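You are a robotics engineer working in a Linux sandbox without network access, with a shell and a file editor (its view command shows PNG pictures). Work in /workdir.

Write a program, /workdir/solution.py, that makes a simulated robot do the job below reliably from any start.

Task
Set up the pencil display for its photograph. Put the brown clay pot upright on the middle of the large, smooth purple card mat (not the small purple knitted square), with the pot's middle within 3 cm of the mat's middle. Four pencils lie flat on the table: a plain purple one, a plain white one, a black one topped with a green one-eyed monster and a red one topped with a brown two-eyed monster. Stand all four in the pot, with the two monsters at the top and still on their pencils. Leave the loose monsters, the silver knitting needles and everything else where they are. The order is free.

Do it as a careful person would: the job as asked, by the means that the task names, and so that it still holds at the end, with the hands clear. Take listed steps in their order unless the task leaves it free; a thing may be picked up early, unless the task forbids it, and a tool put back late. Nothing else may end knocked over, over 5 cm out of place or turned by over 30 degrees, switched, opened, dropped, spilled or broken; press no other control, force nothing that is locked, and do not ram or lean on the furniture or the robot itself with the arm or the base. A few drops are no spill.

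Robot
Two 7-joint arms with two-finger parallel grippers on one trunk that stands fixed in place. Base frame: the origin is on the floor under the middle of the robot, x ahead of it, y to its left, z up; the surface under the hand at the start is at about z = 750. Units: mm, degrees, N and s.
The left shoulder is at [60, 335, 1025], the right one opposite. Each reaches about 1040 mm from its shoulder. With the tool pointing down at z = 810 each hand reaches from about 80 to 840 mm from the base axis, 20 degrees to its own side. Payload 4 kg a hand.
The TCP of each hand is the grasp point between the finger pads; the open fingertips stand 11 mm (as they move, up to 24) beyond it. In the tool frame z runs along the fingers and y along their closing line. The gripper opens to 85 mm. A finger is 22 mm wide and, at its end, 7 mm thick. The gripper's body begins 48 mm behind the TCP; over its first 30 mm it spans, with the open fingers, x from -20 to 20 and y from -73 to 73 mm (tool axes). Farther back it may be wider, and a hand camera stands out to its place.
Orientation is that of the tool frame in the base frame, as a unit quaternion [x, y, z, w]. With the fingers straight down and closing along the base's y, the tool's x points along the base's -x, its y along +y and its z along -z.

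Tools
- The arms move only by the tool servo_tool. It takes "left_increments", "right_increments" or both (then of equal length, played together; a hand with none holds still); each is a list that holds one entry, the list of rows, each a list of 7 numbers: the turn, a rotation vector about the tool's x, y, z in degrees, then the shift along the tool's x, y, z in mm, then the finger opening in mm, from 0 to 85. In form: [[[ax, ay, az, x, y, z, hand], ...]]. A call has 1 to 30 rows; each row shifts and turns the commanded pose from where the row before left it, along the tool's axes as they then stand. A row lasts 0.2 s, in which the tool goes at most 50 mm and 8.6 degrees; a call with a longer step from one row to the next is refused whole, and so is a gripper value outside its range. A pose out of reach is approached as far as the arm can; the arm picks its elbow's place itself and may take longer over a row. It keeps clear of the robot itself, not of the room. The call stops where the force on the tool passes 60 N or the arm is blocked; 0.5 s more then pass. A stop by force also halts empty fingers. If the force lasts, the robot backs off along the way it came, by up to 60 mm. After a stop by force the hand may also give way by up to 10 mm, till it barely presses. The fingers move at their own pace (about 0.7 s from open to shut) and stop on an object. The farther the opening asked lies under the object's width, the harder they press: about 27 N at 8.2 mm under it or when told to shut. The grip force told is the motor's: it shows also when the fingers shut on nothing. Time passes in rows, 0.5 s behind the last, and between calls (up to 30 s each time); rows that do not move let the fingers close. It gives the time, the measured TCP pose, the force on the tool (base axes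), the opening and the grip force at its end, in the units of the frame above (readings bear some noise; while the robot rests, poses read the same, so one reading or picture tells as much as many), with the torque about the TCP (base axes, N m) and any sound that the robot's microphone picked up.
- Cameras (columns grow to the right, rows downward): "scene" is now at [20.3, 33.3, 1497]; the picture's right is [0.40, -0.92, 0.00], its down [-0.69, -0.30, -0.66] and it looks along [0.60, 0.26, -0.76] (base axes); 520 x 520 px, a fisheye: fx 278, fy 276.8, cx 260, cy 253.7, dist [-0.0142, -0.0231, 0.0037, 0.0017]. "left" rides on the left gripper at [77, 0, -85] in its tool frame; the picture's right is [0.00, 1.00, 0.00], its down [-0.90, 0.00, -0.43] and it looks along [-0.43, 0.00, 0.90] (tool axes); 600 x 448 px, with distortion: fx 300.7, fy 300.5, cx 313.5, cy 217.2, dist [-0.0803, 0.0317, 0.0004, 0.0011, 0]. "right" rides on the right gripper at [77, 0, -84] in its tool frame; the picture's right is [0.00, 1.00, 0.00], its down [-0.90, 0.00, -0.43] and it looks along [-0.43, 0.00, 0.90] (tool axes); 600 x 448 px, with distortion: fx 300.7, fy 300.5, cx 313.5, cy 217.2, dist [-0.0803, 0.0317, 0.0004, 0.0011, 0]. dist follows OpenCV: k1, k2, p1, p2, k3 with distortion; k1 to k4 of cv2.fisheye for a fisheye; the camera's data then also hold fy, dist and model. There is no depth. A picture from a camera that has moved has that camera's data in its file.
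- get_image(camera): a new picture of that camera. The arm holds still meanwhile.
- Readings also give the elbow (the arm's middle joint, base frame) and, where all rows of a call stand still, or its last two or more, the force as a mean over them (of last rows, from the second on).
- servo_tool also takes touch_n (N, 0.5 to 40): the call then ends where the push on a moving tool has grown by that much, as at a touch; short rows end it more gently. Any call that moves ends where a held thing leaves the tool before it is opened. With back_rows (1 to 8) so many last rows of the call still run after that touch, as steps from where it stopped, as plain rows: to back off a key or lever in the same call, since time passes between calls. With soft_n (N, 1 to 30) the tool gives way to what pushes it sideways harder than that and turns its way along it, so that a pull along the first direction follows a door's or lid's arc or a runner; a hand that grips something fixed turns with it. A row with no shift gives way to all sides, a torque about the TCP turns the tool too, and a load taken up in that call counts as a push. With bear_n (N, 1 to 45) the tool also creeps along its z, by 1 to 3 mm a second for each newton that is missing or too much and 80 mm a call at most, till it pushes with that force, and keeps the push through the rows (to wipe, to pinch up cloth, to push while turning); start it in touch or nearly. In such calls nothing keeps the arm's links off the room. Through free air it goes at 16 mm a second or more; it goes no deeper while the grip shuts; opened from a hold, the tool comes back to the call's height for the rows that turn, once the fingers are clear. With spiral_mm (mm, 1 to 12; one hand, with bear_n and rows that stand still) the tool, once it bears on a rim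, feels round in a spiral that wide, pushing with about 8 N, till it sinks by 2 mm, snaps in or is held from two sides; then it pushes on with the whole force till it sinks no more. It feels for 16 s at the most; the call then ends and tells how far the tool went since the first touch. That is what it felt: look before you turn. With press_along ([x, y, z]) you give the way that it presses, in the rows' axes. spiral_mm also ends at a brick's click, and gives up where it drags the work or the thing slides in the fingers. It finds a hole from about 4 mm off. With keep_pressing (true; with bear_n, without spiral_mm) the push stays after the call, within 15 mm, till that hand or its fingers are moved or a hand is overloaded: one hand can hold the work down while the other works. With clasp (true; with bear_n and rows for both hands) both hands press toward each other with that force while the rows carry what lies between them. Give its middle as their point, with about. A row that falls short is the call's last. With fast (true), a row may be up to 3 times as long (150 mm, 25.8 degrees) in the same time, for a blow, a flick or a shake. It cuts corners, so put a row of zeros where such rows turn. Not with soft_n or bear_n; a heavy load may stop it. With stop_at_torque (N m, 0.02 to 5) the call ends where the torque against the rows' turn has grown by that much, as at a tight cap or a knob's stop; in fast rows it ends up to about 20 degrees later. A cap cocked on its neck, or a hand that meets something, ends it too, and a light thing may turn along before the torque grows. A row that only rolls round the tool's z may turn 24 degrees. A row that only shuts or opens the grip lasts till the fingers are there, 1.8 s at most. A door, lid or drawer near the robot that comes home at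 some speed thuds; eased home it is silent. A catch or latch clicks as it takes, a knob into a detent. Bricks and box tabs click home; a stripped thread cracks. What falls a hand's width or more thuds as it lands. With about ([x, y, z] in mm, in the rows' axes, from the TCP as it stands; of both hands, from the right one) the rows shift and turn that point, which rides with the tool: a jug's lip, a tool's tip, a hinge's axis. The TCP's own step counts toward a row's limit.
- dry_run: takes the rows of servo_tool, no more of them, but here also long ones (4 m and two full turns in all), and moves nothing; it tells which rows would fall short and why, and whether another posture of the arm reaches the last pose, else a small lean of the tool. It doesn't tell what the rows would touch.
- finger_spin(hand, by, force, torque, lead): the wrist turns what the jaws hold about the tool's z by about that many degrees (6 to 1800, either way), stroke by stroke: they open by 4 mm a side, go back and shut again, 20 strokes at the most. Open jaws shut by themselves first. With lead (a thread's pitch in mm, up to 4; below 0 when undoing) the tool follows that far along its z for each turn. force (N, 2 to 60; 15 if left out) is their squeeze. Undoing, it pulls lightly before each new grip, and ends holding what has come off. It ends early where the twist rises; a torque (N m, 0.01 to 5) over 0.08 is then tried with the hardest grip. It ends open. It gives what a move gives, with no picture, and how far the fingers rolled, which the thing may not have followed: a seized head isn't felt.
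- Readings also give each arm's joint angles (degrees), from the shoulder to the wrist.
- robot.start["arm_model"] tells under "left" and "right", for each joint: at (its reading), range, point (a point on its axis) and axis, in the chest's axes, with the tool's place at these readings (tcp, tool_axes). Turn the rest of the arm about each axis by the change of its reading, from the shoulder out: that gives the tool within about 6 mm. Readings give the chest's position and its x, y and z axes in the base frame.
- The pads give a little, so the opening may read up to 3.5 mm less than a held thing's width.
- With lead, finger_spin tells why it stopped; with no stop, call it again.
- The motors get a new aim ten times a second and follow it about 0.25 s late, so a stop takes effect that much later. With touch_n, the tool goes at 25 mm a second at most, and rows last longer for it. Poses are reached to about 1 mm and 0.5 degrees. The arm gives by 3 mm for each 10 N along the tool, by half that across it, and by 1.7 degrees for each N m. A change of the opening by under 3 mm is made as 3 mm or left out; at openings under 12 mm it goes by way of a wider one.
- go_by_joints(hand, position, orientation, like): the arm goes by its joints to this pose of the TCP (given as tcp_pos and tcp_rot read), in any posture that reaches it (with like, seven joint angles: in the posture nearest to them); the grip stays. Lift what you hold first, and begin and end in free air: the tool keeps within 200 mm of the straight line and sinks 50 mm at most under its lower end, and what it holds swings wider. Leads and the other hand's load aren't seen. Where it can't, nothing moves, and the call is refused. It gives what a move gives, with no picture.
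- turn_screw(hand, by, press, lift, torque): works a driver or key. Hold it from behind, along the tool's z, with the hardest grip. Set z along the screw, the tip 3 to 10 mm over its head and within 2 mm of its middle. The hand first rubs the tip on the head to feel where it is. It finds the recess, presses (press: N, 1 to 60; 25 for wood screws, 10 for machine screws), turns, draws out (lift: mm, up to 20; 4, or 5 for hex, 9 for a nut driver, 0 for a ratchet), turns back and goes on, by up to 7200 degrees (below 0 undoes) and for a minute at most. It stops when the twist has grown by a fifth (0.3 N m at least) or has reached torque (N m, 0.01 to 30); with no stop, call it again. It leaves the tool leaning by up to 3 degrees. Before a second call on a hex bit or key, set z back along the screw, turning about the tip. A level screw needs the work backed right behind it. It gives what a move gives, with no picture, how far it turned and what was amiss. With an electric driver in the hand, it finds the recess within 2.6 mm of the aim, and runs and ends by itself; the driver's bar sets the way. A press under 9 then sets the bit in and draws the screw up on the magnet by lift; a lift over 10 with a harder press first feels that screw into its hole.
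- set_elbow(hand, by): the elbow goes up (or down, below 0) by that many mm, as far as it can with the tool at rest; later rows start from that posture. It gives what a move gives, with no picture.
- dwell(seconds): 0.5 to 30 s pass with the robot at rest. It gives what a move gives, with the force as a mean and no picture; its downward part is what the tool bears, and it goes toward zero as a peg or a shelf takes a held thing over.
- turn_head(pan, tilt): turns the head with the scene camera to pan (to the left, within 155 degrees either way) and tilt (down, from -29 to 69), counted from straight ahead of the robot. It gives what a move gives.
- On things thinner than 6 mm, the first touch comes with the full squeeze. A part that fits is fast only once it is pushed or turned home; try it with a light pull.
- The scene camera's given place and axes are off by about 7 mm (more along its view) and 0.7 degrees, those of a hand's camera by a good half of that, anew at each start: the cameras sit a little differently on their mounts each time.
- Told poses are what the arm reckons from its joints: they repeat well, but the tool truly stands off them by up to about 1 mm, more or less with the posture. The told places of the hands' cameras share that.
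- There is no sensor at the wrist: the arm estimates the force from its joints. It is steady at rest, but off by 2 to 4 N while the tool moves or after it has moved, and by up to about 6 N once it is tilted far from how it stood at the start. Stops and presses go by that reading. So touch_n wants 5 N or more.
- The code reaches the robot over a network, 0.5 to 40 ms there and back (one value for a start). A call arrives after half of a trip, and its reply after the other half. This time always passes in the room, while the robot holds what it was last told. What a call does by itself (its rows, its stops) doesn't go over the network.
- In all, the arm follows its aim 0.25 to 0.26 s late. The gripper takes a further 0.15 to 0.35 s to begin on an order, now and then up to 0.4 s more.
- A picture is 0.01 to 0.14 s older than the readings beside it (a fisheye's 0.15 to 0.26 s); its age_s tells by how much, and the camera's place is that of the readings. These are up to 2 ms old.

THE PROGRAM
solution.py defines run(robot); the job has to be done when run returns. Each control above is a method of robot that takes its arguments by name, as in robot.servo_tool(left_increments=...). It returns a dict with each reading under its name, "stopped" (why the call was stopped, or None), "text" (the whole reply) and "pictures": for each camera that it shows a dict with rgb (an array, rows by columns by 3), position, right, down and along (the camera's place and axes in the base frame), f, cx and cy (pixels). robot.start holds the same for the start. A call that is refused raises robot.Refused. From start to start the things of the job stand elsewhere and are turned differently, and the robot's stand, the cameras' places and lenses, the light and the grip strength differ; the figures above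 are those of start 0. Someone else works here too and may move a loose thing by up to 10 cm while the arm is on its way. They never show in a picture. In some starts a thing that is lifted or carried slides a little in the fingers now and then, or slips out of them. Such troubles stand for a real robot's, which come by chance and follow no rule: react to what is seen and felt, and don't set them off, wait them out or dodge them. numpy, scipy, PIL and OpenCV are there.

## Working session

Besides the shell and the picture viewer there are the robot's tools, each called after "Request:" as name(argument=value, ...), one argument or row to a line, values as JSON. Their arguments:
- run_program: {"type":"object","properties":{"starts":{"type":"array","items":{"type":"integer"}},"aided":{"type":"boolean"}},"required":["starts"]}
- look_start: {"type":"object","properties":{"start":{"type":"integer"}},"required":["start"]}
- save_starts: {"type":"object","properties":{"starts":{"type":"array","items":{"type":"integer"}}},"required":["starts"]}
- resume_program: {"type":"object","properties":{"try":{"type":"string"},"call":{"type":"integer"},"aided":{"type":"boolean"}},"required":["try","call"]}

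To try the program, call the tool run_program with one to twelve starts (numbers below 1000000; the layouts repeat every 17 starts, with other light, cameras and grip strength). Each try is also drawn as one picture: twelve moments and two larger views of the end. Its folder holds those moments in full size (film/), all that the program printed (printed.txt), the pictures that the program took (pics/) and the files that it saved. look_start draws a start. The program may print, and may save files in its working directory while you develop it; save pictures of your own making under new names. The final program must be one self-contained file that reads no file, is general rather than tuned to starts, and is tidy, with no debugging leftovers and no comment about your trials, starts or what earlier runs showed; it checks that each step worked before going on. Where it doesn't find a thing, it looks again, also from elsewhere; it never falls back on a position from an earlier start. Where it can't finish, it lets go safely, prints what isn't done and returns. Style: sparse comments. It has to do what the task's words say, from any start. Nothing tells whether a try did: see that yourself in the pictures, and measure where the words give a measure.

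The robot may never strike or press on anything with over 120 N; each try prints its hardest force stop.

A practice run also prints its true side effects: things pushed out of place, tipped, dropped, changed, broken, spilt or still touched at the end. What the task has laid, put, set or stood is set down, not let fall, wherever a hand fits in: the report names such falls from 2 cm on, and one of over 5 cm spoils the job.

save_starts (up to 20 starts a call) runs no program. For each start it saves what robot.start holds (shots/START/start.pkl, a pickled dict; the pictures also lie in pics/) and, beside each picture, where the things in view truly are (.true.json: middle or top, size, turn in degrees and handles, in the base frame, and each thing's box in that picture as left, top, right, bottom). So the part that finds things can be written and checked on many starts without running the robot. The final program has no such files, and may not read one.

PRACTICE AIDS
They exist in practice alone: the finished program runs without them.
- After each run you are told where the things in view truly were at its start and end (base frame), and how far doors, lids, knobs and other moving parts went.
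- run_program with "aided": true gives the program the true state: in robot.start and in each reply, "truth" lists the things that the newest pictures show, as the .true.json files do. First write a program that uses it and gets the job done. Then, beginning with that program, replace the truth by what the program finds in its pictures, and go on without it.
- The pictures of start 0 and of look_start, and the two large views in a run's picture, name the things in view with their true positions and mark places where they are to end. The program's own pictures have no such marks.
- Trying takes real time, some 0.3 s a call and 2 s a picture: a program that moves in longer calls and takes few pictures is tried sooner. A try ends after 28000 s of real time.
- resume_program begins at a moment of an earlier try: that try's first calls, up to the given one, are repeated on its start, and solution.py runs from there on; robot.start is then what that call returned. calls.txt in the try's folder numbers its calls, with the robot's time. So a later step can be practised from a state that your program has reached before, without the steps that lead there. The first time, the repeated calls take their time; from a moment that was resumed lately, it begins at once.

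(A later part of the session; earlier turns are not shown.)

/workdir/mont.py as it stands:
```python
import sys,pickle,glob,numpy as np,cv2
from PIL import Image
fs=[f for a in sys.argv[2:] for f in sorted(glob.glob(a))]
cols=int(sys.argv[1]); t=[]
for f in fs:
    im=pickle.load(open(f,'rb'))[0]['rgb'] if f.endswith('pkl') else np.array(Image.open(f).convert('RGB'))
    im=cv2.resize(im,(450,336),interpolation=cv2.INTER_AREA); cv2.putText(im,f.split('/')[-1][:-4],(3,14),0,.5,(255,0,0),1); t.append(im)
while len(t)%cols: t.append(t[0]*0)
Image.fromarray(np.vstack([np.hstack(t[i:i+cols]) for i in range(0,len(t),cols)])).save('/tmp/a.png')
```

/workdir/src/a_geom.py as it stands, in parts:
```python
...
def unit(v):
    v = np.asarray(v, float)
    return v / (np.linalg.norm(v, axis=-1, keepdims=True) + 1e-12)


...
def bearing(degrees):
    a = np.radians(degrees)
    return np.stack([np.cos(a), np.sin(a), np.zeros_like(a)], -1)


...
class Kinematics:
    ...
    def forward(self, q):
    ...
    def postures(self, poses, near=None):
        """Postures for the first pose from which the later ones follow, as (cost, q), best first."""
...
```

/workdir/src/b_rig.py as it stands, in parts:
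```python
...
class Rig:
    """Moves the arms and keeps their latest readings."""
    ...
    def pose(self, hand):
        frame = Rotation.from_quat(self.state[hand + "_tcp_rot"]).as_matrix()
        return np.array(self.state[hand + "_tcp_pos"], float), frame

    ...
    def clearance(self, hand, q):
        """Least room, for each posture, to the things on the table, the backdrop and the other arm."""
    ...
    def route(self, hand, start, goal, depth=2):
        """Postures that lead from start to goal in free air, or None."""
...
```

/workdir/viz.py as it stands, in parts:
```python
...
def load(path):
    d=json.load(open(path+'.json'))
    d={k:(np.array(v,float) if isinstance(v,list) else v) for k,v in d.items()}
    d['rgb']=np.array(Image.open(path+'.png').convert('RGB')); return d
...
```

Request:
run_program(
  starts=[0,1,2,3,4,5],
  aided=true,
)

```text
start 0: the program ran to its end; ended at 245 s after 134 calls; force stops 0; side effects: none; picture: runs/006_start0/film.png
truly, at the start (base frame, mm): clay pot middle [573.0, -104.0, 783.0], turned -60.0 degrees; display mat middle [836.0, 0.0, 751.0], turned -90.0 degrees; blunt pencil middle [520.0, 115.0, 754.0], turned -90.0 degrees; clay pot top [573.0, -104.0, 755.0], turned -60.0 degrees; blunt pencil middle [440.0, -140.0, 754.0], turned -90.0 degrees; pencil middle [413.0, 36.0, 761.0], turned -14.0 degrees; pencil middle [309.0, -25.0, 759.0], turned -92.0 degrees; three-eyed monster topper middle [538.0, -211.0, 771.0], turned -76.0 degrees; eyeless monster topper middle [535.0, -309.0, 766.0], turned -98.0 degrees; shaggy monster topper middle [638.0, -235.0, 773.0], turned -110.0 degrees; one-eyed monster topper middle [403.0, -26.0, 765.0], turned -14.0 degrees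; row counter button middle [560.0, 235.0, 774.0], slid to -0.0 (shut 0.0, open 4.0); eyeless monster topper middle [629.0, -305.0, 766.0], turned -80.0 degrees; row counter middle [570.0, 235.0, 761.0], turned -90.0 degrees; yarn oddment middle [520.0, 300.0, 766.0], turned -90.0 degrees; yarn strand middle [634.0, 145.0, 751.0]
truly, at the end (base frame, mm): clay pot middle [838.0, 1.0, 784.0], turned -60.0 degrees; display mat middle [836.0, 0.0, 751.0], turned -90.0 degrees; blunt pencil middle [860.0, 7.0, 821.0], turned -152.0 degrees; clay pot top [838.0, 1.0, 756.0], turned -60.0 degrees; blunt pencil middle [850.0, 24.0, 826.0], turned -118.0 degrees; pencil middle [848.0, -15.0, 812.0], turned -59.0 degrees; pencil middle [833.0, 23.0, 823.0], turned 137.0 degrees; shaggy monster topper middle [638.0, -235.0, 773.0], turned -110.0 degrees; yarn strand middle [634.0, 145.0, 751.0]; row counter button middle [560.0, 235.0, 774.0], slid to -0.0 (shut 0.0, open 4.0); row counter middle [570.0, 235.0, 761.0], turned -90.0 degrees; three-eyed monster topper middle [538.0, -211.0, 771.0], turned -76.0 degrees; two-eyed monster topper middle [838.0, 69.0, 887.0], turned 137.0 degrees; yarn oddment middle [640.0, 300.0, 766.0], turned 10.0 degrees; eyeless monster topper middle [629.0, -305.0, 766.0], turned -80.0 degrees; yarn oddment middle [580.0, 312.0, 766.0], turned -40.0 degrees
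truly, parts that move: row counter button slides from 0 (shut) to 4 (open) mm: -0 at the start, -0 to -0 on the way, -0 at the end; knitting mill crank turns from 0 (shut) to 360 (open) degrees: 0 at the start, 0 to 0 on the way, 0 at the end; needle ring turns from 0 (shut) to 360 (open) degrees: 0 at the start, 0 to 0 on the way, 0 at the end
27 r 25 h 67 tilt 35; 
   t110 left travel [520. 140. 900.] 1 [   4.   37.  -31.   88.   21.   60. -130.] dq1
   stopped: stopped in row 5 (left hand): the force on the tool changed by as much as was asked; the commanded pose now lies on the row's line, as far along as the tool got
purple touch 773.6 w 7.2 7.2 tip [-100.     0.    21.6]
   t130 left travel [760.  28. 960.] 2 [  3.  49. -36.  98. -32. -37.  50.] dq1
  in hand dev [-0.8  0.  -1. ] w 7.2
  F [2.5, -0.5, -1.3] [ 0.3 -0.3  0.7]
   STATE pot [838.0, 1.0, 784.0] tilt 0; white az 69 r 26 h 70 tilt 32; purple az -13 r 17 h 71 tilt 24; 
   t150 left travel [652. 165. 930.] 2 [ -26.   41.  -36.  114. -125.   21.  -11.] dq1
   STATE pot [838.0, 1.0, 784.0] tilt 0; white az 67 r 25 h 69 tilt 33; purple az -16 r 22 h 64 tilt 34; 
   t160 right travel [280. -25. 900.] 1 [ 22.  26. -43. 111.  22.  51. 104.] dq1
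   stopped: stopped in row 5 (right hand): the force on the tool changed by as much as was asked; the commanded pose now lies on the row's line, as far along as the tool got
red touch 773.6 w 7.9 7.9 tip [-107.8    0.    24.8]
   t175 right travel [733.  -8. 964.] 2 [  6.  48. -33. 104. -20. -42.  56.] dq4
  in hand dev [ 0.4  0.5 -0.6] w 7.9
  F [1.6, 1.7, 0.8] [-0.9  0.6 -0.2]
   STATE pot [838.0, 1.0, 784.0] tilt 0; white az 62 r 26 h 70 tilt 31; purple az -18 r 22 h 64 tilt 34; red az 105 r 20 h 74 tilt 24; 
   t198 right travel [ 652. -165.  930.] 2 [ -26.   41.  -36.  114. -126.   21.  -10.] dq0
   STATE pot [838.0, 1.0, 784.0] tilt 0; white az 62 r 26 h 70 tilt 31; purple az -18 r 22 h 64 tilt 34; red az 101 r 21 h 69 tilt 31; 
   t208 left travel [410.  18. 900.] 1 [ 18.  35. -36.  94.  24.  59.  37.] dq1
   stopped: stopped in row 5 (left hand): the force on the tool changed by as much as was asked; the commanded pose now lies on the row's line, as far along as the tool got
black touch 773.6 w 7.6 6.8 tip [-84.8   0.   23.4]
   t223 left travel [743.  18. 942.] 2 [  5.  51. -33. 102. -21. -42.  58.] dq3
  in hand dev [-0.4  0.  -0.3] w 6.8
  F [3.1, 0.6, -1.9] [-0.1  0.6  0. ]
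   STATE pot [838.0, 1.0, 784.0] tilt 0; white az 62 r 26 h 70 tilt 31; purple az 5 r 23 h 66 tilt 32; black az -70 r 15 h 65 tilt 23; red az 100 r 22 h 68 tilt 32; 
   t245 left travel [652. 165. 930.] 2 [ -26.   41.  -36.  114. -126.   21.  -10.] dq0
   STATE pot [838.0, 1.0, 784.0] tilt 0; white az 62 r 26 h 71 tilt 31; purple az 15 r 23 h 66 tilt 31; black az -58 r 19 h 57 tilt 34; red az 103 r 23 h 68 tilt 32;

start 1: the program ran to its end; ended at 258 s after 144 calls; force stops 0; side effects: none; picture: runs/006_start1/film.png
truly, at the start (base frame, mm): clay pot middle [627.0, 57.0, 783.0], turned -46.0 degrees; display mat middle [836.0, 50.0, 751.0], turned -90.0 degrees; blunt pencil middle [520.0, 165.0, 754.0], turned -90.0 degrees; clay pot top [627.0, 57.0, 755.0], turned -46.0 degrees; blunt pencil middle [440.0, -90.0, 754.0], turned -90.0 degrees; pencil middle [413.0, 86.0, 761.0], turned -14.0 degrees; pencil middle [309.0, 25.0, 759.0], turned -92.0 degrees; three-eyed monster topper middle [538.0, -161.0, 771.0], turned -76.0 degrees; one-eyed monster topper middle [403.0, 24.0, 765.0], turned -14.0 degrees; row counter button middle [560.0, 285.0, 774.0], slid to -0.0 (shut 0.0, open 4.0); knitting mill crank middle [590.0, 481.0, 918.0], turned to 0.0 degrees (shut 0.0, open 360.0); row counter middle [570.0, 285.0, 761.0], turned -90.0 degrees; yarn oddment middle [520.0, 350.0, 766.0], turned -90.0 degrees; eyeless monster topper middle [535.0, -259.0, 766.0], turned -98.0 degrees; shaggy monster topper middle [638.0, -185.0, 773.0], turned -110.0 degrees; yarn oddment middle [580.0, 362.0, 766.0], turned -40.0 degrees
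truly, at the end (base frame, mm): clay pot middle [838.0, 50.0, 784.0], turned -46.0 degrees; display mat middle [836.0, 50.0, 751.0], turned -90.0 degrees; blunt pencil middle [861.0, 52.0, 821.0], turned -178.0 degrees; clay pot top [838.0, 50.0, 756.0], turned -46.0 degrees; blunt pencil middle [854.0, 69.0, 825.0], turned -126.0 degrees; pencil middle [846.0, 32.0, 813.0], turned -4.0 degrees; pencil middle [834.0, 73.0, 822.0], turned 81.0 degrees; shaggy monster topper middle [638.0, -185.0, 773.0], turned -110.0 degrees; yarn strand middle [634.0, 195.0, 751.0]; row counter button middle [560.0, 285.0, 774.0], slid to -0.0 (shut 0.0, open 4.0); row counter middle [570.0, 285.0, 761.0], turned -90.0 degrees; three-eyed monster topper middle [538.0, -161.0, 771.0], turned -76.0 degrees; yarn oddment middle [640.0, 350.0, 766.0], turned 10.0 degrees; two-eyed monster topper middle [844.0, 120.0, 885.0], turned 81.0 degrees; eyeless monster topper middle [629.0, -256.0, 766.0], turned -80.0 degrees; yarn oddment middle [580.0, 362.0, 766.0], turned -40.0 degrees
truly, parts that move: row counter button slides from 0 (shut) to 4 (open) mm: -0 at the start, -0 to -0 on the way, -0 at the end; knitting mill crank turns from 0 (shut) to 360 (open) degrees: 0 at the start, 0 to 0 on the way, 0 at the end
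ite az 32 r 25 h 67 tilt 35; 
   t117 left travel [520. 190. 900.] 1 [  -3.   35.  -31.   92.   20.   59. -124.] dq2
   stopped: stopped in row 5 (left hand): the force on the tool changed by as much as was asked; the commanded pose now lies on the row's line, as far along as the tool got
purple touch 773.7 w 7.1 7.1 tip [-99.6   0.   23. ]
   t137 left travel [759.  78. 960.] 2 [ -5.  49. -40. 102. -25. -37.  48.] dq2
  in hand dev [-1.  -0.4 -0.7] w 7.1
  F [-0.5, 0.4, 0.1] [ 0.2 -0.3 -0.1]
   STATE pot [838.0, 50.0, 784.0] tilt 0; white az 69 r 25 h 69 tilt 32; purple az -10 r 17 h 70 tilt 24; 
   t158 left travel [652. 215. 930.] 2 [ -28.   39.  -28.  114. -107.   28.  -26.] dq2
   STATE pot [838.0, 50.0, 784.0] tilt 0; white az 67 r 25 h 69 tilt 33; purple az -16 r 22 h 64 tilt 34; 
   t174 right travel [280.  25. 900.] 1 [ 29.  31. -42. 104.  25.  55.  98.] dq2
   stopped: stopped in row 4 (right hand): the force on the tool changed by as much as was asked; the commanded pose now lies on the row's line, as far along as the tool got
red touch 773.7 w 8.0 8.0 tip [-108.3    0.    23.8]
   t190 right travel [734.  43. 964.] 2 [ 10.  51. -36.  98. -28. -44.  64.] dq1
  in hand dev [-0.8 -0.  -2.5] w 6.7
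  F [0.7, -1.6, 1.3] [ 0.5  0.9 -0.6]
   STATE pot [838.0, 50.0, 784.0] tilt 0; white az 50 r 25 h 70 tilt 32; purple az -15 r 23 h 65 tilt 33; red az 104 r 21 h 74 tilt 24; 
   t215 right travel [ 652. -115.  930.] 2 [ -28.   48.  -50.  114.   10.  -16. -145.] dq7
   STATE pot [838.0, 50.0, 784.0] tilt 0; white az 51 r 26 h 70 tilt 32; purple az -15 r 23 h 65 tilt 33; red az 99 r 24 h 67 tilt 34; 
   t224 left travel [410.  68. 900.] 1 [ 11.  32. -39. 100.  24.  56.  40.] dq1
   stopped: stopped in row 4 (left hand): the force on the tool changed by as much as was asked; the commanded pose now lies on the row's line, as far along as the tool got
black touch 773.5 w 7.1 7.1 tip [-84.8   0.   24.6]
   t240 left travel [743.  68. 943.] 2 [ -6.  52. -40. 106. -17. -42.  62.] dq0
  in hand dev [ 0.1  0.4 -0.1] w 7.1
  F [-0.9, 0.5, 1.1] [-0.8  0.7 -0.6]
   STATE pot [838.0, 50.0, 784.0] tilt 0; white az 51 r 26 h 70 tilt 32; purple az 7 r 23 h 66 tilt 31; black az -73 r 14 h 65 tilt 23; red az 99 r 24 h 67 tilt 34; 
   t258 left travel [652. 215. 930.] 1 [-27.  39. -26. 114.  73. -29. 153.] dq2
   STATE pot [838.0, 50.0, 784.0] tilt 0; white az 50 r 25 h 70 tilt 32; purple az 5 r 23 h 66 tilt 31; black az -66 r 20 h 58 tilt 33; red az 100 r 23 h 67 tilt 34;

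start 2: the program ran to its end; ended at 253 s after 133 calls; force stops 0; side effects: none; picture: runs/006_start2/film.png
truly, at the start (base frame, mm): clay pot middle [543.0, -56.0, 783.0], turned 98.0 degrees; display mat middle [836.0, 50.0, 751.0], turned -90.0 degrees; blunt pencil middle [520.0, 165.0, 754.0], turned -90.0 degrees; clay pot top [543.0, -56.0, 755.0], turned 98.0 degrees; blunt pencil middle [440.0, -90.0, 754.0], turned -90.0 degrees; pencil middle [413.0, 86.0, 761.0], turned -14.0 degrees; pencil middle [309.0, 25.0, 759.0], turned -92.0 degrees; three-eyed monster topper middle [538.0, -161.0, 771.0], turned -76.0 degrees; row counter button middle [560.0, 285.0, 774.0], slid to -0.0 (shut 0.0, open 4.0); eyeless monster topper middle [535.0, -259.0, 766.0], turned -98.0 degrees; shaggy monster topper middle [638.0, -185.0, 773.0], turned -110.0 degrees; yarn oddment middle [520.0, 350.0, 766.0], turned -90.0 degrees; knitting mill crank middle [590.0, 481.0, 918.0], turned to 0.0 degrees (shut 0.0, open 360.0); row counter middle [570.0, 285.0, 761.0], turned -90.0 degrees; eyeless monster topper middle [629.0, -256.0, 766.0], turned -80.0 degrees; yarn oddment middle [580.0, 362.0, 766.0], turned -40.0 degrees
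truly, at the end (base frame, mm): clay pot middle [836.0, 50.0, 784.0], turned 99.0 degrees; display mat middle [836.0, 50.0, 751.0], turned -90.0 degrees; blunt pencil middle [859.0, 53.0, 821.0], turned -172.0 degrees; clay pot top [836.0, 50.0, 756.0], turned 99.0 degrees; blunt pencil middle [851.0, 71.0, 825.0], turned -125.0 degrees; pencil middle [845.0, 34.0, 813.0], turned 2.0 degrees; pencil middle [830.0, 74.0, 822.0], turned 111.0 degrees; shaggy monster topper middle [638.0, -185.0, 773.0], turned -110.0 degrees; yarn strand middle [634.0, 195.0, 751.0]; row counter button middle [560.0, 285.0, 774.0], slid to -0.0 (shut 0.0, open 4.0); row counter middle [570.0, 285.0, 761.0], turned -90.0 degrees; three-eyed monster topper middle [538.0, -161.0, 771.0], turned -76.0 degrees; two-eyed monster topper middle [833.0, 122.0, 884.0], turned 111.0 degrees; yarn oddment middle [640.0, 350.0, 766.0], turned 10.0 degrees; eyeless monster topper middle [629.0, -256.0, 766.0], turned -80.0 degrees; yarn oddment middle [580.0, 362.0, 766.0], turned -40.0 degrees
truly, parts that move: row counter button slides from 0 (shut) to 4 (open) mm: -0 at the start, -0 to -0 on the way, -0 at the end; knitting mill crank turns from 0 (shut) to 360 (open) degrees: 0 at the start, 0 to 0 on the way, 0 at the end
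0; white az 29 r 25 h 67 tilt 35; 
   t117 left travel [520. 190. 900.] 1 [  -3.   35.  -31.   92.   21.   59. -125.] dq2
   stopped: stopped in row 4 (left hand): the force on the tool changed by as much as was asked; the commanded pose now lies on the row's line, as far along as the tool got
purple touch 773.1 w 8.0 8.0 tip [-99.8   0.   20.1]
   t136 left travel [761.  78. 959.] 2 [ -4.  49. -38. 102. -25. -37.  47.] dq1
  in hand dev [-0.   0.2  0.3] w 8.0
  F [1.6, 0.4, -2.0] [-0.1  0.4 -1. ]
   STATE pot [836.0, 50.0, 784.0] tilt 0; white az 59 r 26 h 69 tilt 33; purple az -9 r 19 h 70 tilt 24; 
   t156 left travel [652. 215. 930.] 2 [ -28.   39.  -28.  114. -108.   28.  -26.] dq2
   STATE pot [836.0, 50.0, 784.0] tilt 0; white az 59 r 26 h 69 tilt 33; purple az -15 r 23 h 64 tilt 34; 
   t171 right travel [280.  25. 900.] 1 [ 30.  31. -41. 104.  24.  55. 100.] dq1
   stopped: stopped in row 5 (right hand): the force on the tool changed by as much as was asked; the commanded pose now lies on the row's line, as far along as the tool got
red touch 774.2 w 8.0 8.0 tip [-107.5    0.    23.9]
   t187 right travel [733.  42. 963.] 2 [  9.  52. -38.  99. -28. -45.  65.] dq1
  in hand dev [-1.7  0.6 -1. ] w 8.0
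  F [0.6, -3.7, -1.1] [0.9 0.3 0.7]
   STATE pot [836.0, 50.0, 784.0] tilt 0; white az 51 r 26 h 70 tilt 32; purple az -15 r 23 h 64 tilt 33; red az 96 r 19 h 74 tilt 24; 
   t212 right travel [ 652. -115.  930.] 2 [ -27.   47.  -50.  114.   12.  -16. -147.] dq5
   STATE pot [836.0, 50.0, 784.0] tilt 0; white az 53 r 26 h 70 tilt 32; purple az -15 r 23 h 64 tilt 33; red az 98 r 22 h 68 tilt 32; 
   t221 left travel [410.  68. 900.] 1 [ 11.  32. -38. 100.  23.  56.  41.] dq2
   stopped: stopped in row 4 (left hand): the force on the tool changed by as much as was asked; the commanded pose now lies on the row's line, as far along as the tool got
black touch 772.8 w 7.6 7.6 tip [-84.7   0.   23.2]
   t235 left travel [743.  68. 942.] 2 [ -6.  52. -40. 106. -16. -42.  61.] dq0
  in hand dev [0.7 0.3 0.1] w 7.6
  F [1.9, 0.5, -1.3] [-0.  -1.1  0.1]
   STATE pot [836.0, 50.0, 784.0] tilt 0; white az 54 r 26 h 70 tilt 32; purple az -5 r 23 h 65 tilt 33; black az -63 r 18 h 65 tilt 24; red az 100 r 23 h 68 tilt 33; 
   t253 left travel [652. 215. 930.] 1 [-18.  36. -13. 114.  73. -36. 149.] dq1
   STATE pot [836.0, 50.0, 784.0] tilt 0; white az 54 r 26 h 70 tilt 32; purple az 7 r 23 h 66 tilt 32; black az -61 r 18 h 58 tilt 34; red az 104 r 25 h 67 tilt 34;

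start 3: the program ran to its end; ended at 215 s after 120 calls; force stops 0; side effects: blunt purple was dropped, not set down; picture: runs/006_start3/film.png
truly, at the start (base frame, mm): clay pot middle [692.0, -107.0, 783.0], turned 175.0 degrees; display mat middle [886.0, -50.0, 751.0], turned -90.0 degrees; blunt pencil middle [570.0, 65.0, 754.0], turned -90.0 degrees; clay pot top [692.0, -107.0, 755.0], turned 175.0 degrees; blunt pencil middle [490.0, -190.0, 754.0], turned -90.0 degrees; pencil middle [463.0, -14.0, 761.0], turned -14.0 degrees; pencil middle [359.0, -75.0, 759.0], turned -92.0 degrees; row counter button middle [610.0, 185.0, 774.0], slid to -0.0 (shut 0.0, open 4.0); three-eyed monster topper middle [588.0, -261.0, 771.0], turned -76.0 degrees; row counter middle [620.0, 185.0, 761.0], turned -90.0 degrees; yarn oddment middle [570.0, 250.0, 766.0], turned -90.0 degrees; one-eyed monster topper middle [453.0, -76.0, 765.0], turned -14.0 degrees; eyeless monster topper middle [585.0, -359.0, 766.0], turned -98.0 degrees; yarn strand middle [684.0, 95.0, 751.0]; yarn oddment middle [630.0, 262.0, 766.0], turned -40.0 degrees; knitting mill crank middle [640.0, 381.0, 918.0], turned to 0.0 degrees (shut 0.0, open 360.0)
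truly, at the end (base frame, mm): clay pot middle [778.0, -20.0, 783.0], turned -115.0 degrees; display mat middle [886.0, -50.0, 751.0], turned -90.0 degrees; blunt pencil middle [781.0, -180.0, 755.0], turned 74.0 degrees; clay pot top [778.0, -20.0, 755.0], turned -115.0 degrees; blunt pencil middle [906.0, -5.0, 755.0], turned 139.0 degrees; pencil middle [907.0, -87.0, 762.0], turned 1.0 degrees; pencil middle [867.0, -44.0, 764.0], turned -62.0 degrees; shaggy monster topper middle [688.0, -285.0, 773.0], turned -110.0 degrees; yarn strand middle [684.0, 95.0, 751.0]; row counter button middle [610.0, 185.0, 774.0], slid to -0.0 (shut 0.0, open 4.0); row counter middle [620.0, 185.0, 761.0], turned -90.0 degrees; three-eyed monster topper middle [588.0, -261.0, 771.0], turned -76.0 degrees; yarn oddment middle [690.0, 250.0, 766.0], turned 10.0 degrees; eyeless monster topper middle [679.0, -356.0, 766.0], turned -80.0 degrees; yarn oddment middle [630.0, 262.0, 766.0], turned -40.0 degrees; stuffing wad middle [767.0, -374.0, 759.0]
truly, parts that move: row counter button slides from 0 (shut) to 4 (open) mm: -0 at the start, -0 to -0 on the way, -0 at the end; knitting mill crank turns from 0 (shut) to 360 (open) degrees: 0 at the start, 0 to 0 on the way, 0 at the end; needle ring turns from 0 (shut) to 360 (open) degrees: 0 at the start, 0 to 0 on the way, 0 at the end
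ev [ 0.3 -0.1  0.6] w 8.1
  F [0.7, 0.5, 0.1] [-0.4 -0.  -1.3]
   STATE pot [778.0, -20.0, 783.0] tilt 0; white az -8 r 125 h 75 tilt 24; 
   JUMP t78.4 ('blunt pencil', (7.0, 8.0, 160.0)) [902. -37. 830.] [911.0, -8.0, 755.0] 138.0 90
   t90 right travel [ 702. -215.  930.] 2 [-24.  43. -24. 104.  82. -27. 142.] dq2
   STATE pot [778.0, -20.0, 783.0] tilt 0; 
   t107 left travel [570.  90. 900.] 1 [  10.   45.  -30.   72.   22.   68. -130.] dq1
   stopped: stopped in row 5 (left hand): the force on the tool changed by as much as was asked; the commanded pose now lies on the row's line, as far along as the tool got
purple touch 773.4 w 8.1 8.1 tip [-99.7   0.   21.4]
   SLIDE t124.6 go_by_joints ('blunt pencil', 150) [-114.1  -42.1  201.8] tilt 89 at [781.0, -180.0, 755.0] w 0.0
the left arm was stopped: stopped (left hand): the held thing left the tool; the commanded pose is now the measured one
   t134 left travel [702. 115. 930.] 1 [ -4.  40. -14. 105.  63. -27. 149.] dq2
   t141 right travel [330. -75. 900.] 1 [ 12.  25. -42. 112.  22.  51. 115.] dq1
   stopped: stopped in row 4 (right hand): the force on the tool changed by as much as was asked; the commanded pose now lies on the row's line, as far along as the tool got
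red touch 773.5 w 8.1 8.1 tip [-107.     0.    24.5]
   t156 right travel [783. -58. 963.] 2 [ -4.  52. -39.  98. -15. -36.  61.] dq2
  in hand dev [-0.2  0.2 -0.4] w 8.1
  F [0.6, 1.1, -0.2] [-0.2  0.4 -1.1]
   STATE pot [778.0, -20.0, 783.0] tilt 0; red az -5 r 106 h 74 tilt 24; 
   JUMP t163.8 ('pencil', (8.0, 7.0, 157.0)) [884. -29. 829.] [869.0, -46.0, 764.0] -60.0 86
   t174 right travel [ 702. -215.  930.] 1 [-24.  43. -25. 104.  83. -26. 142.] dq1
   STATE pot [778.0, -20.0, 783.0] tilt 0; 
   t182 left travel [460. -32. 900.] 1 [ 22.  44. -37.  78.  27.  67.  37.] dq0
   stopped: stopped in row 4 (left hand): the force on the tool changed by as much as was asked; the commanded pose now lies on the row's line, as far along as the tool got
black touch 773.5 w 7.0 7.0 tip [-85.7   0.   24.5]
   t197 left travel [792. -32. 944.] 2 [  6.  58. -41.  87. -31. -38.  75.] dq2
  in hand dev [-0.1  0.2 -0.8] w 7.0
  F [1.9, 1.4, 3.4] [ 0.2  1.5 -0.5]
   STATE pot [778.0, -20.0, 783.0] tilt 0; black az -21 r 123 h 64 tilt 23; 
   JUMP t204.9 ('pencil', (7.0, 8.0, 135.0)) [893. -63. 819.] [907.0, -87.0, 762.0] 1.0 82
   t215 left travel [702. 115. 930.] 1 [ -4.  40. -13. 105.  62. -28. 149.] dq2
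   STATE pot [778.0, -20.0, 783.0] tilt 0;

start 4: the program ran to its end; ended at 241 s after 142 calls; force stops 0; side effects: none; picture: runs/006_start4/film.png
truly, at the start (base frame, mm): clay pot middle [702.0, -98.0, 783.0], turned -158.0 degrees; display mat middle [886.0, 0.0, 751.0], turned -90.0 degrees; blunt pencil middle [570.0, 115.0, 754.0], turned -90.0 degrees; clay pot top [702.0, -98.0, 755.0], turned -158.0 degrees; blunt pencil middle [490.0, -140.0, 754.0], turned -90.0 degrees; pencil middle [463.0, 36.0, 761.0], turned -14.0 degrees; pencil middle [359.0, -25.0, 759.0], turned -92.0 degrees; row counter button middle [610.0, 235.0, 774.0], slid to -0.0 (shut 0.0, open 4.0); yarn oddment middle [570.0, 300.0, 766.0], turned -90.0 degrees; row counter middle [620.0, 235.0, 761.0], turned -90.0 degrees; knitting mill crank middle [640.0, 431.0, 918.0], turned to 0.0 degrees (shut 0.0, open 360.0); yarn oddment middle [630.0, 312.0, 766.0], turned -40.0 degrees; three-eyed monster topper middle [588.0, -211.0, 771.0], turned -76.0 degrees; eyeless monster topper middle [585.0, -309.0, 766.0], turned -98.0 degrees; yarn oddment middle [690.0, 300.0, 766.0], turned 10.0 degrees; yarn strand middle [684.0, 145.0, 751.0]
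truly, at the end (base frame, mm): clay pot middle [887.0, 0.0, 784.0], turned -158.0 degrees; display mat middle [886.0, 0.0, 751.0], turned -90.0 degrees; blunt pencil middle [910.0, 3.0, 821.0], turned 121.0 degrees; clay pot top [887.0, 0.0, 756.0], turned -158.0 degrees; blunt pencil middle [903.0, 21.0, 825.0], turned -127.0 degrees; pencil middle [896.0, -16.0, 813.0], turned -2.0 degrees; pencil middle [882.0, 24.0, 822.0], turned 121.0 degrees; shaggy monster topper middle [688.0, -235.0, 773.0], turned -110.0 degrees; yarn strand middle [684.0, 145.0, 751.0]; row counter button middle [610.0, 235.0, 774.0], slid to -0.0 (shut 0.0, open 4.0); row counter middle [620.0, 235.0, 761.0], turned -90.0 degrees; three-eyed monster topper middle [588.0, -211.0, 771.0], turned -76.0 degrees; two-eyed monster topper middle [889.0, 72.0, 885.0], turned 121.0 degrees; yarn oddment middle [690.0, 300.0, 766.0], turned 10.0 degrees; eyeless monster topper middle [679.0, -306.0, 766.0], turned -80.0 degrees; yarn oddment middle [630.0, 312.0, 766.0], turned -40.0 degrees
truly, parts that move: row counter button slides from 0 (shut) to 4 (open) mm: -0 at the start, -0 to -0 on the way, -0 at the end; knitting mill crank turns from 0 (shut) to 360 (open) degrees: 0 at the start, 0 to 0 on the way, 0 at the end; needle ring turns from 0 (shut) to 360 (open) degrees: 0 at the start, 0 to 0 on the way, 0 at the end
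.0, 784.0] tilt 0; white az 34 r 25 h 67 tilt 35; 
   t120 left travel [570. 140. 900.] 1 [   4.   43.  -30.   77.   22.   66. -126.] dq1
   stopped: stopped in row 5 (left hand): the force on the tool changed by as much as was asked; the commanded pose now lies on the row's line, as far along as the tool got
purple touch 773.5 w 7.2 7.2 tip [-99.6   0.   21. ]
   t141 left travel [810.  28. 960.] 2 [  1.  55. -41.  88. -35. -34.  60.] dq2
  in hand dev [0.2 0.6 0.2] w 7.2
  F [-1.4, -0.8, 1.2] [-0.1  0.3 -0.7]
   STATE pot [887.0, 0.0, 784.0] tilt 0; white az 69 r 26 h 69 tilt 32; purple az -9 r 18 h 71 tilt 24; 
   t160 left travel [702. 165. 930.] 1 [-18.  43. -26. 105.  70. -24. 150.] dq2
   STATE pot [887.0, 0.0, 784.0] tilt 0; white az 69 r 26 h 69 tilt 32; purple az -16 r 22 h 64 tilt 34; 
   t166 right travel [330. -25. 900.] 1 [ 19.  29. -42. 106.  24.  54. 109.] dq1
   stopped: stopped in row 5 (right hand): the force on the tool changed by as much as was asked; the commanded pose now lies on the row's line, as far along as the tool got
red touch 773.4 w 8.0 8.0 tip [-107.4    0.    24.3]
   t182 right travel [783.  -8. 963.] 2 [  3.  53. -37.  94. -22. -37.  64.] dq1
  in hand dev [-0.1 -1.3 -0.4] w 8.0
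  F [1.1, -2.0, -2.5] [-0.5 -0.4 -1.6]
   STATE pot [887.0, 0.0, 784.0] tilt 0; white az 51 r 26 h 70 tilt 32; purple az -13 r 23 h 64 tilt 33; red az 101 r 20 h 73 tilt 24; 
   t200 right travel [ 702. -165.  930.] 1 [-18.  42. -25. 105.  71. -24. 150.] dq2
   STATE pot [887.0, 0.0, 784.0] tilt 0; white az 53 r 26 h 70 tilt 31; purple az -13 r 23 h 64 tilt 33; red az 97 r 23 h 68 tilt 33; 
   t208 left travel [460.  18. 900.] 1 [ 16.  40. -38.  86.  27.  63.  40.] dq1
   stopped: stopped in row 5 (left hand): the force on the tool changed by as much as was asked; the commanded pose now lies on the row's line, as far along as the tool got
black touch 773.5 w 6.8 6.8 tip [-85.1   0.   24.5]
   t223 left travel [793.  18. 943.] 2 [  1.  56. -39.  92. -25. -36.  70.] dq1
  in hand dev [ 0.6 -0.  -0.7] w 6.8
  F [-2.2, -1.3, 0.9] [ 0.2 -0.5  1.1]
   STATE pot [887.0, 0.0, 784.0] tilt 0; white az 53 r 26 h 70 tilt 31; purple az 2 r 23 h 65 tilt 32; black az -67 r 15 h 66 tilt 23; red az 97 r 24 h 68 tilt 33; 
   t241 left travel [702. 165. 930.] 1 [-19.  42. -26. 105.  71. -23. 150.] dq2
   STATE pot [887.0, 0.0, 784.0] tilt 0; white az 53 r 26 h 70 tilt 31; purple az 7 r 23 h 66 tilt 31; black az -61 r 18 h 58 tilt 33; red az 102 r 25 h 67 tilt 34;

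start 5: the program ran to its end; ended at 115 s after 62 calls; force stops 0; side effects: blunt purple is still touched; picture: runs/006_start5/film.png
truly, at the start (base frame, mm): clay pot middle [547.0, -150.0, 783.0], turned -78.0 degrees; display mat middle [836.0, -50.0, 751.0], turned -90.0 degrees; blunt pencil middle [520.0, 65.0, 754.0], turned -90.0 degrees; clay pot top [547.0, -150.0, 755.0], turned -78.0 degrees; blunt pencil middle [440.0, -190.0, 754.0], turned -90.0 degrees; pencil middle [413.0, -14.0, 761.0], turned -14.0 degrees; pencil middle [309.0, -75.0, 759.0], turned -92.0 degrees; three-eyed monster topper middle [538.0, -261.0, 771.0], turned -76.0 degrees; eyeless monster topper middle [535.0, -359.0, 766.0], turned -98.0 degrees; shaggy monster topper middle [638.0, -285.0, 773.0], turned -110.0 degrees; eyeless monster topper middle [629.0, -356.0, 766.0], turned -80.0 degrees; row counter button middle [560.0, 185.0, 774.0], slid to -0.0 (shut 0.0, open 4.0); one-eyed monster topper middle [403.0, -76.0, 765.0], turned -14.0 degrees; knitting mill crank middle [590.0, 381.0, 918.0], turned to 0.0 degrees (shut 0.0, open 360.0); yarn oddment middle [520.0, 250.0, 766.0], turned -90.0 degrees; row counter middle [570.0, 185.0, 761.0], turned -90.0 degrees
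truly, at the end (base frame, mm): clay pot middle [838.0, -51.0, 784.0], turned -78.0 degrees; display mat middle [836.0, -50.0, 751.0], turned -90.0 degrees; blunt pencil middle [519.0, 65.0, 875.0], turned 0.0 degrees; clay pot top [838.0, -51.0, 756.0], turned -78.0 degrees; blunt pencil middle [859.0, -37.0, 822.0], turned -146.0 degrees; pencil middle [413.0, -14.0, 761.0], turned -14.0 degrees; pencil middle [309.0, -75.0, 759.0], turned -92.0 degrees; row counter button middle [560.0, 185.0, 774.0], slid to -0.0 (shut 0.0, open 4.0); row counter middle [570.0, 185.0, 761.0], turned -90.0 degrees; shaggy monster topper middle [638.0, -285.0, 773.0], turned -110.0 degrees; yarn strand middle [634.0, 95.0, 751.0]; three-eyed monster topper middle [538.0, -261.0, 771.0], turned -76.0 degrees; yarn oddment middle [520.0, 250.0, 766.0], turned -90.0 degrees; eyeless monster topper middle [629.0, -356.0, 766.0], turned -80.0 degrees; yarn oddment middle [580.0, 262.0, 766.0], turned -40.0 degrees; one-eyed monster topper middle [403.0, -76.0, 765.0], turned -14.0 degrees
truly, parts that move: row counter button slides from 0 (shut) to 4 (open) mm: -0 at the start, -0 to -0 on the way, -0 at the end; knitting mill crank turns from 0 (shut) to 360 (open) degrees: 0 at the start, 0 to 0 on the way, 0 at the end; needle ring turns from 0 (shut) to 360 (open) degrees: 0 at the start, 0 to 0 on the way, 0 at the end
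   t4 left travel [ 430.  300. 1080.] 1 [-50.  26. -82.  90.  26.  87. 148.] dq0
   t6 right travel [ 430. -300. 1080.] 1 [-50.  26. -82.  90.  26.  87. 147.] dq0
   t14 right travel [ 545. -151.  906.] 1 [-28.  49. -77. 126. -70. -50.  85.] dq2
pot width 65.7 41.5
   STATE pot [549.0, -150.0, 803.0] tilt 0; 
   STATE pot [836.0, -49.0, 801.0] tilt 0; 
[ -2.6  75.8 -60.8  63.5 -84.9 -41.2 128.5] 65.7
down [ 1.   0.2 -0.9] [-0.7, 0.2, 5.5]
   STATE pot [838.0, -51.0, 784.0] tilt 0; 
   t40 right travel [ 652. -215.  930.] 2 [ -28.   40.  -28.  114. -107.   28.  -26.] dq2
   t47 left travel [652. 115. 930.] 1 [ 11.  35.   8. 115.  58. -41. 147.] dq1
   t56 right travel [ 440. -160.  900.] 1 [ -4.  30. -41. 104.  24.  54.  43.] dq0
   stopped: stopped in row 5 (right hand): the force on the tool changed by as much as was asked; the commanded pose now lies on the row's line, as far along as the tool got
white touch 773.5 w 8.1 8.1 tip [-109.1    0.    20.9]
   t71 right travel [760. -67. 968.] 2 [ -2.  47. -37. 101. -27. -36.  47.] dq1
  in hand dev [0.7 0.5 0.7] w 8.1
  F [-0.9, 0.6, 2.5] [-0.9  1.  -0.3]
   STATE pot [838.0, -51.0, 784.0] tilt 0; white az 45 r 21 h 76 tilt 24; 
   t90 right travel [ 652. -215.  930.] 2 [ -28.   39.  -28.  114. -107.   28.  -26.] dq2
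   STATE pot [838.0, -51.0, 784.0] tilt 0; white az 34 r 25 h 67 tilt 35; 
   t107 left travel [520.  90. 900.] 1 [  10.   40.  -31.   83.   21.   63. -134.] dq1
   stopped: stopped in row 5 (left hand): the force on the tool changed by as much as was asked; the commanded pose now lies on the row's line, as far along as the tool got
purple touch 773.0 w 7.1 7.1 tip [-99.7   0.   23. ]
the left arm cannot go there: it found no way there; nothing moved
```

```bash
cd /workdir; grep -H -E "SLIDE|JUMP|MOVED|pot width|left the tool" runs/006_*/printed.txt | cut -c1-230; head -16 runs/006_start3/printed.txt | cut -c1-200; python3 mont.py 4 'runs/006_start3/0[2-6]*.pkl' 'runs/006_start3/*lost*.pkl' 'runs/006_start0/*blackafter*.pkl' 'runs/006_start1/*black[oi]*.pkl' 'runs/006_start2/*blackpre*.pkl'
```

```text
runs/006_start0/printed.txt:pot width 65.2 26.7
runs/006_start1/printed.txt:pot width 65.1 31.5
runs/006_start1/printed.txt:   JUMP t58.6 ('blunt pencil', (7.0, 8.0, 160.0)) [440. -90. 754.] [418.0, -127.0, 754.0] -180.0 90
runs/006_start1/printed.txt:   SLIDE t68.3 go_by_joints ('blunt pencil', 160) [46.2 28.7  0.6] tilt 90 at [412.0, -136.0, 754.0] w 30.0
runs/006_start1/printed.txt:   SLIDE t69.9 servo_tool ('blunt pencil', 160) [  -0.7   -0.  -100.1] tilt 90 at [412.0, -136.0, 754.0] w 30.0
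runs/006_start1/printed.txt:   SLIDE t70.6 servo_tool ('blunt pencil', 160) [  2.1   0.3 -20.1] tilt 90 at [412.0, -136.0, 754.0] w 30.0
runs/006_start1/printed.txt:   SLIDE t72.1 servo_tool ('blunt pencil', 160) [-1.3 -0.6 -6.2] tilt 90 at [412.0, -136.0, 754.0] w 30.0
runs/006_start2/printed.txt:pot width 65.2 28.3
runs/006_start3/printed.txt:   JUMP t17.4 ('clay pot', (66.0, 66.0, 66.0)) [ 692. -107.  783.] [720.0, -64.0, 783.0] 176.0 0
runs/006_start3/printed.txt:pot width 0.0 30.5
runs/006_start3/printed.txt:   SLIDE t25.2 servo_tool ('clay pot',) [-111.6  -38.2  -93.2] tilt 0 at [778.0, -20.0, 783.0] w 0.0
runs/006_start3/printed.txt:   SLIDE t27.3 servo_tool ('clay pot',) [ 15.4   0.2 -16.4] tilt 0 at [778.0, -20.0, 783.0] w 0.0
runs/006_start3/printed.txt:   JUMP t78.4 ('blunt pencil', (7.0, 8.0, 160.0)) [902. -37. 830.] [911.0, -8.0, 755.0] 138.0 90
runs/006_start3/printed.txt:   SLIDE t124.6 go_by_joints ('blunt pencil', 150) [-114.1  -42.1  201.8] tilt 89 at [781.0, -180.0, 755.0] w 0.0
runs/006_start3/printed.txt:the left arm was stopped: stopped (left hand): the held thing left the tool; the commanded pose is now the measured one
runs/006_start3/printed.txt:   JUMP t163.8 ('pencil', (8.0, 7.0, 157.0)) [884. -29. 829.] [869.0, -46.0, 764.0] -60.0 86
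runs/006_start3/printed.txt:   JUMP t204.9 ('pencil', (7.0, 8.0, 135.0)) [893. -63. 819.] [907.0, -87.0, 762.0] 1.0 82
runs/006_start4/printed.txt:pot width 65.2 38.9
runs/006_start4/printed.txt:   JUMP t57.5 ('blunt pencil', (7.0, 8.0, 160.0)) [ 490. -140.  754.] [542.0, -108.0, 754.0] 1.0 90
runs/006_start4/printed.txt:   JUMP t58.3 ('blunt pencil', (7.0, 8.0, 160.0)) [ 542. -108.  754.] [557.0, -99.0, 754.0] -11.0 90
runs/006_start4/printed.txt:   SLIDE t67.9 go_by_joints ('blunt pencil', 160) [-40.8 -67.7  -0.9] tilt 90 at [557.0, -99.0, 754.0] w 30.0
runs/006_start4/printed.txt:   SLIDE t69.3 servo_tool ('blunt pencil', 160) [  0.8   0.  -98.3] tilt 90 at [557.0, -99.0, 754.0] w 30.0
runs/006_start4/printed.txt:   SLIDE t70.0 servo_tool ('blunt pencil', 160) [ -0.2  -0.4 -21.1] tilt 90 at [557.0, -99.0, 754.0] w 30.0
runs/006_start4/printed.txt:   SLIDE t71.6 servo_tool ('blunt pencil', 160) [ 0.   1.4 -6.6] tilt 90 at [557.0, -99.0, 754.0] w 30.0
runs/006_start4/printed.txt:   SLIDE t72.3 servo_tool ('blunt pencil', 160) [-0.1 -1.8  2.4] tilt 90 at [557.0, -99.0, 754.0] w 30.0
runs/006_start5/printed.txt:pot width 65.7 41.5
   t4 left travel [ 430.  300. 1080.] 1 [-49.  26. -81.  90.  26.  87. 147.] dq0
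   t6 right travel [ 430. -300. 1080.] 1 [-47.  21. -71.  90.  20.  84. 154.] dq0
   t16 right travel [ 690. -108.  906.] 1 [ 15.  36.  -6.  99.  28.   6. -26.] dq4
   JUMP t17.4 ('clay pot', (66.0, 66.0, 66.0)) [ 692. -107.  783.] [720.0, -64.0, 783.0] 176.0 0
pot width 0.0 30.5
   STATE pot [733.0, -63.0, 783.0] tilt 0; 
   SLIDE t25.2 servo_tool ('clay pot',) [-111.6  -38.2  -93.2] tilt 0 at [778.0, -20.0, 783.0] w 0.0
   STATE pot [778.0, -20.0, 783.0] tilt 0; 
[ 11.6  69.6 -19.3  47.9  30.6  25.7 -15.3] 0.0
   SLIDE t27.3 servo_tool ('clay pot',) [ 15.4   0.2 -16.4] tilt 0 at [778.0, -20.0, 783.0] w 0.0
down [-1.  -0.  -4.6] [0.2, 0.2, 1.1]
   STATE pot [778.0, -20.0, 783.0] tilt 0; 
   t41 right travel [ 702. -215.  930.] 2 [-27.  44. -30. 104. -97.  24. -37.] dq1
   t48 left travel [702. 115. 930.] 1 [ -5.  40. -14. 105.  63. -27. 149.] dq1
   t56 right travel [ 490. -160.  900.] 1 [ -3.  35. -38.  95.  24.  58.  47.] dq2
   stopped: stopped in row 4 (right hand): the force on the tool changed by as much as was asked; the commanded pose now lies on the row's line, as far along as the tool got
```

View /tmp/a.png

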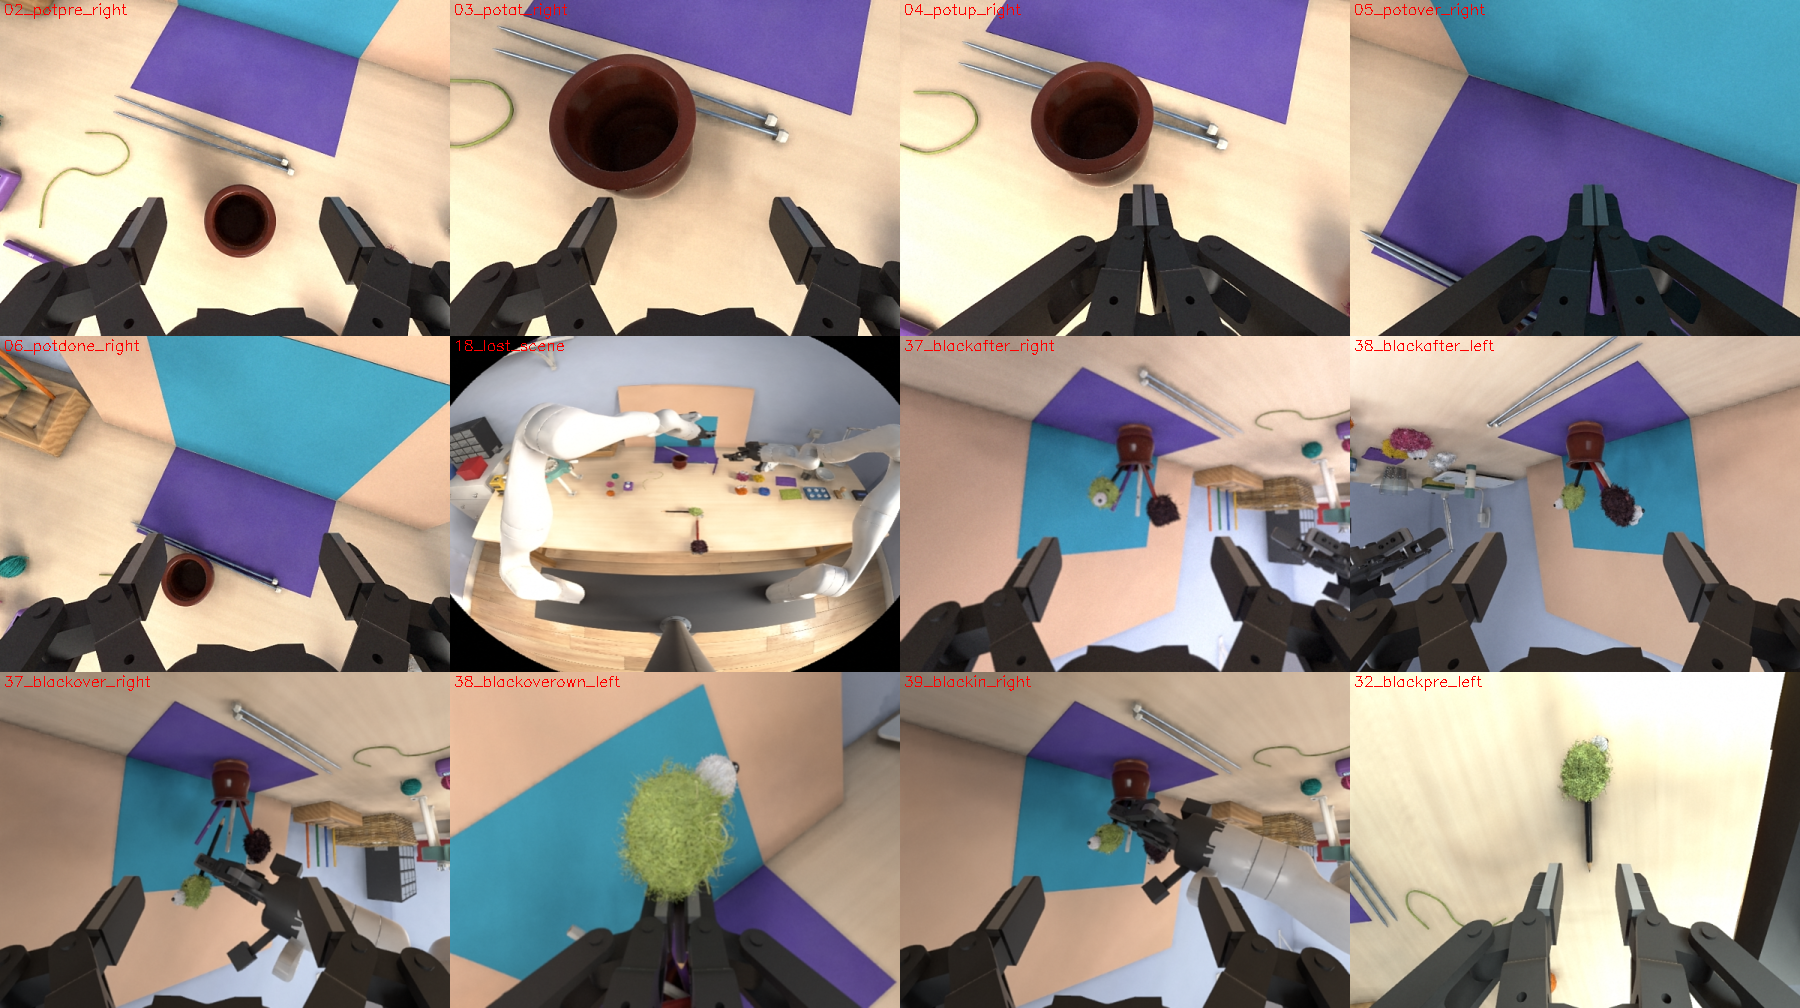

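```bash
cd /workdir
python3 - <<'E'
import solution as S, pickle, numpy as np, glob
st=pickle.load(open('shots/5/start.pkl','rb'))
class R: start=st
rig=S.Rig(R); rig.wall=931; rig.tall=np.array([836,-50.])
l=pickle.load(open(glob.glob('runs/006_start5/*purpleheld*')[0],'rb'))[1]; rig.state.update(l)
a=rig.arms['left']; q0=np.array([10,40,-31,83,21,63,-134.]); rig.load['left']=np.array([[-100,0,23],[75,0,23.]])
U=np.cos(np.radians(24))*S.UP+np.sin(np.radians(24))*S.bearing(-25); hd=S.bearing(-20); e3=S.unit(hd-U*(hd@U)); R=np.c_[U,np.cross(e3,U),e3]
pre=np.array([836,-50,835.])+8*S.bearing(-25)-R@[-100,0,23]
P=a.postures([(pre-110*hd+25*S.UP,R),(pre,R)],q0); print(P[:3])
q1=P[0][1]; r=rig.route('left',q0,q1); print(r, rig.pose('right')[0])
for q1 in r:
    Q=np.linspace(q0,q1,8); print(np.c_[a.forward(Q)[0],rig.clearance('left',Q)]); q0=q1
E
tail -2 runs/006_start5/calls.txt
```

```text
[(np.float64(10.925989513306986), array([  8.1,  52.7, -40.1,  93. , -40. , -41.5,  58.8])), (np.float64(11.384365779165911), array([ 11. ,  50.8, -34.6,  93.1, -39.2, -39. ,  54.2])), (np.float64(11.545739048842728), array([  7. ,  53.5, -42.3,  92.9, -40.2, -42.6,  60.6]))]
[array([ 10.2,  39.9, -33.6,  83.4, -10.8,  20.2, -40.8]), array([ 13.9,  30.4, -33.1,  99.1, -34.3,  -9.9,   6.4]), array([  8.1,  52.7, -40.1,  93. , -40. , -41.5,  58.8])] [ 652.2 -215.4  930.2]
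[[ 516.8   83.3  899.4   65.2]
 [ 524.1   42.4  903.    60.6]
 [ 533.4    3.6  911.5   63.2]
 [ 544.9  -32.1  924.4   72.9]
 [ 558.7  -64.1  941.1   55. ]
 [ 574.7  -91.4  960.8   28.5]
 [ 592.8 -113.6  982.7    6. ]
 [ 612.6 -130.2 1005.9   14.6]]
[[ 612.6 -130.2 1005.9   14.6]
 [ 610.2 -137.6 1018.1   10. ]
 [ 608.5 -142.4 1029.6    6.8]
 [ 607.4 -144.5 1040.4    4.6]
 [ 606.9 -143.9 1050.2    3.7]
 [ 606.7 -140.7 1059.1    5.6]
 [ 606.8 -134.8 1066.9   11.8]
 [ 607.  -126.3 1073.7   10.8]]
[[ 607.  -126.3 1073.7   10.8]
 [ 632.4 -119.1 1061.8   -5.1]
 [ 656.9 -109.4 1048.5   14.9]
 [ 680.3  -97.3 1033.8   24.7]
 [ 702.2  -82.8 1017.6   44.7]
 [ 722.5  -66.1  999.9   26.1]
 [ 740.8  -47.1  980.9    0.9]
 [ 756.9  -26.1  960.7  -13. ]]
60 112.7 s get_image
61 115.0 s servo_tool
```

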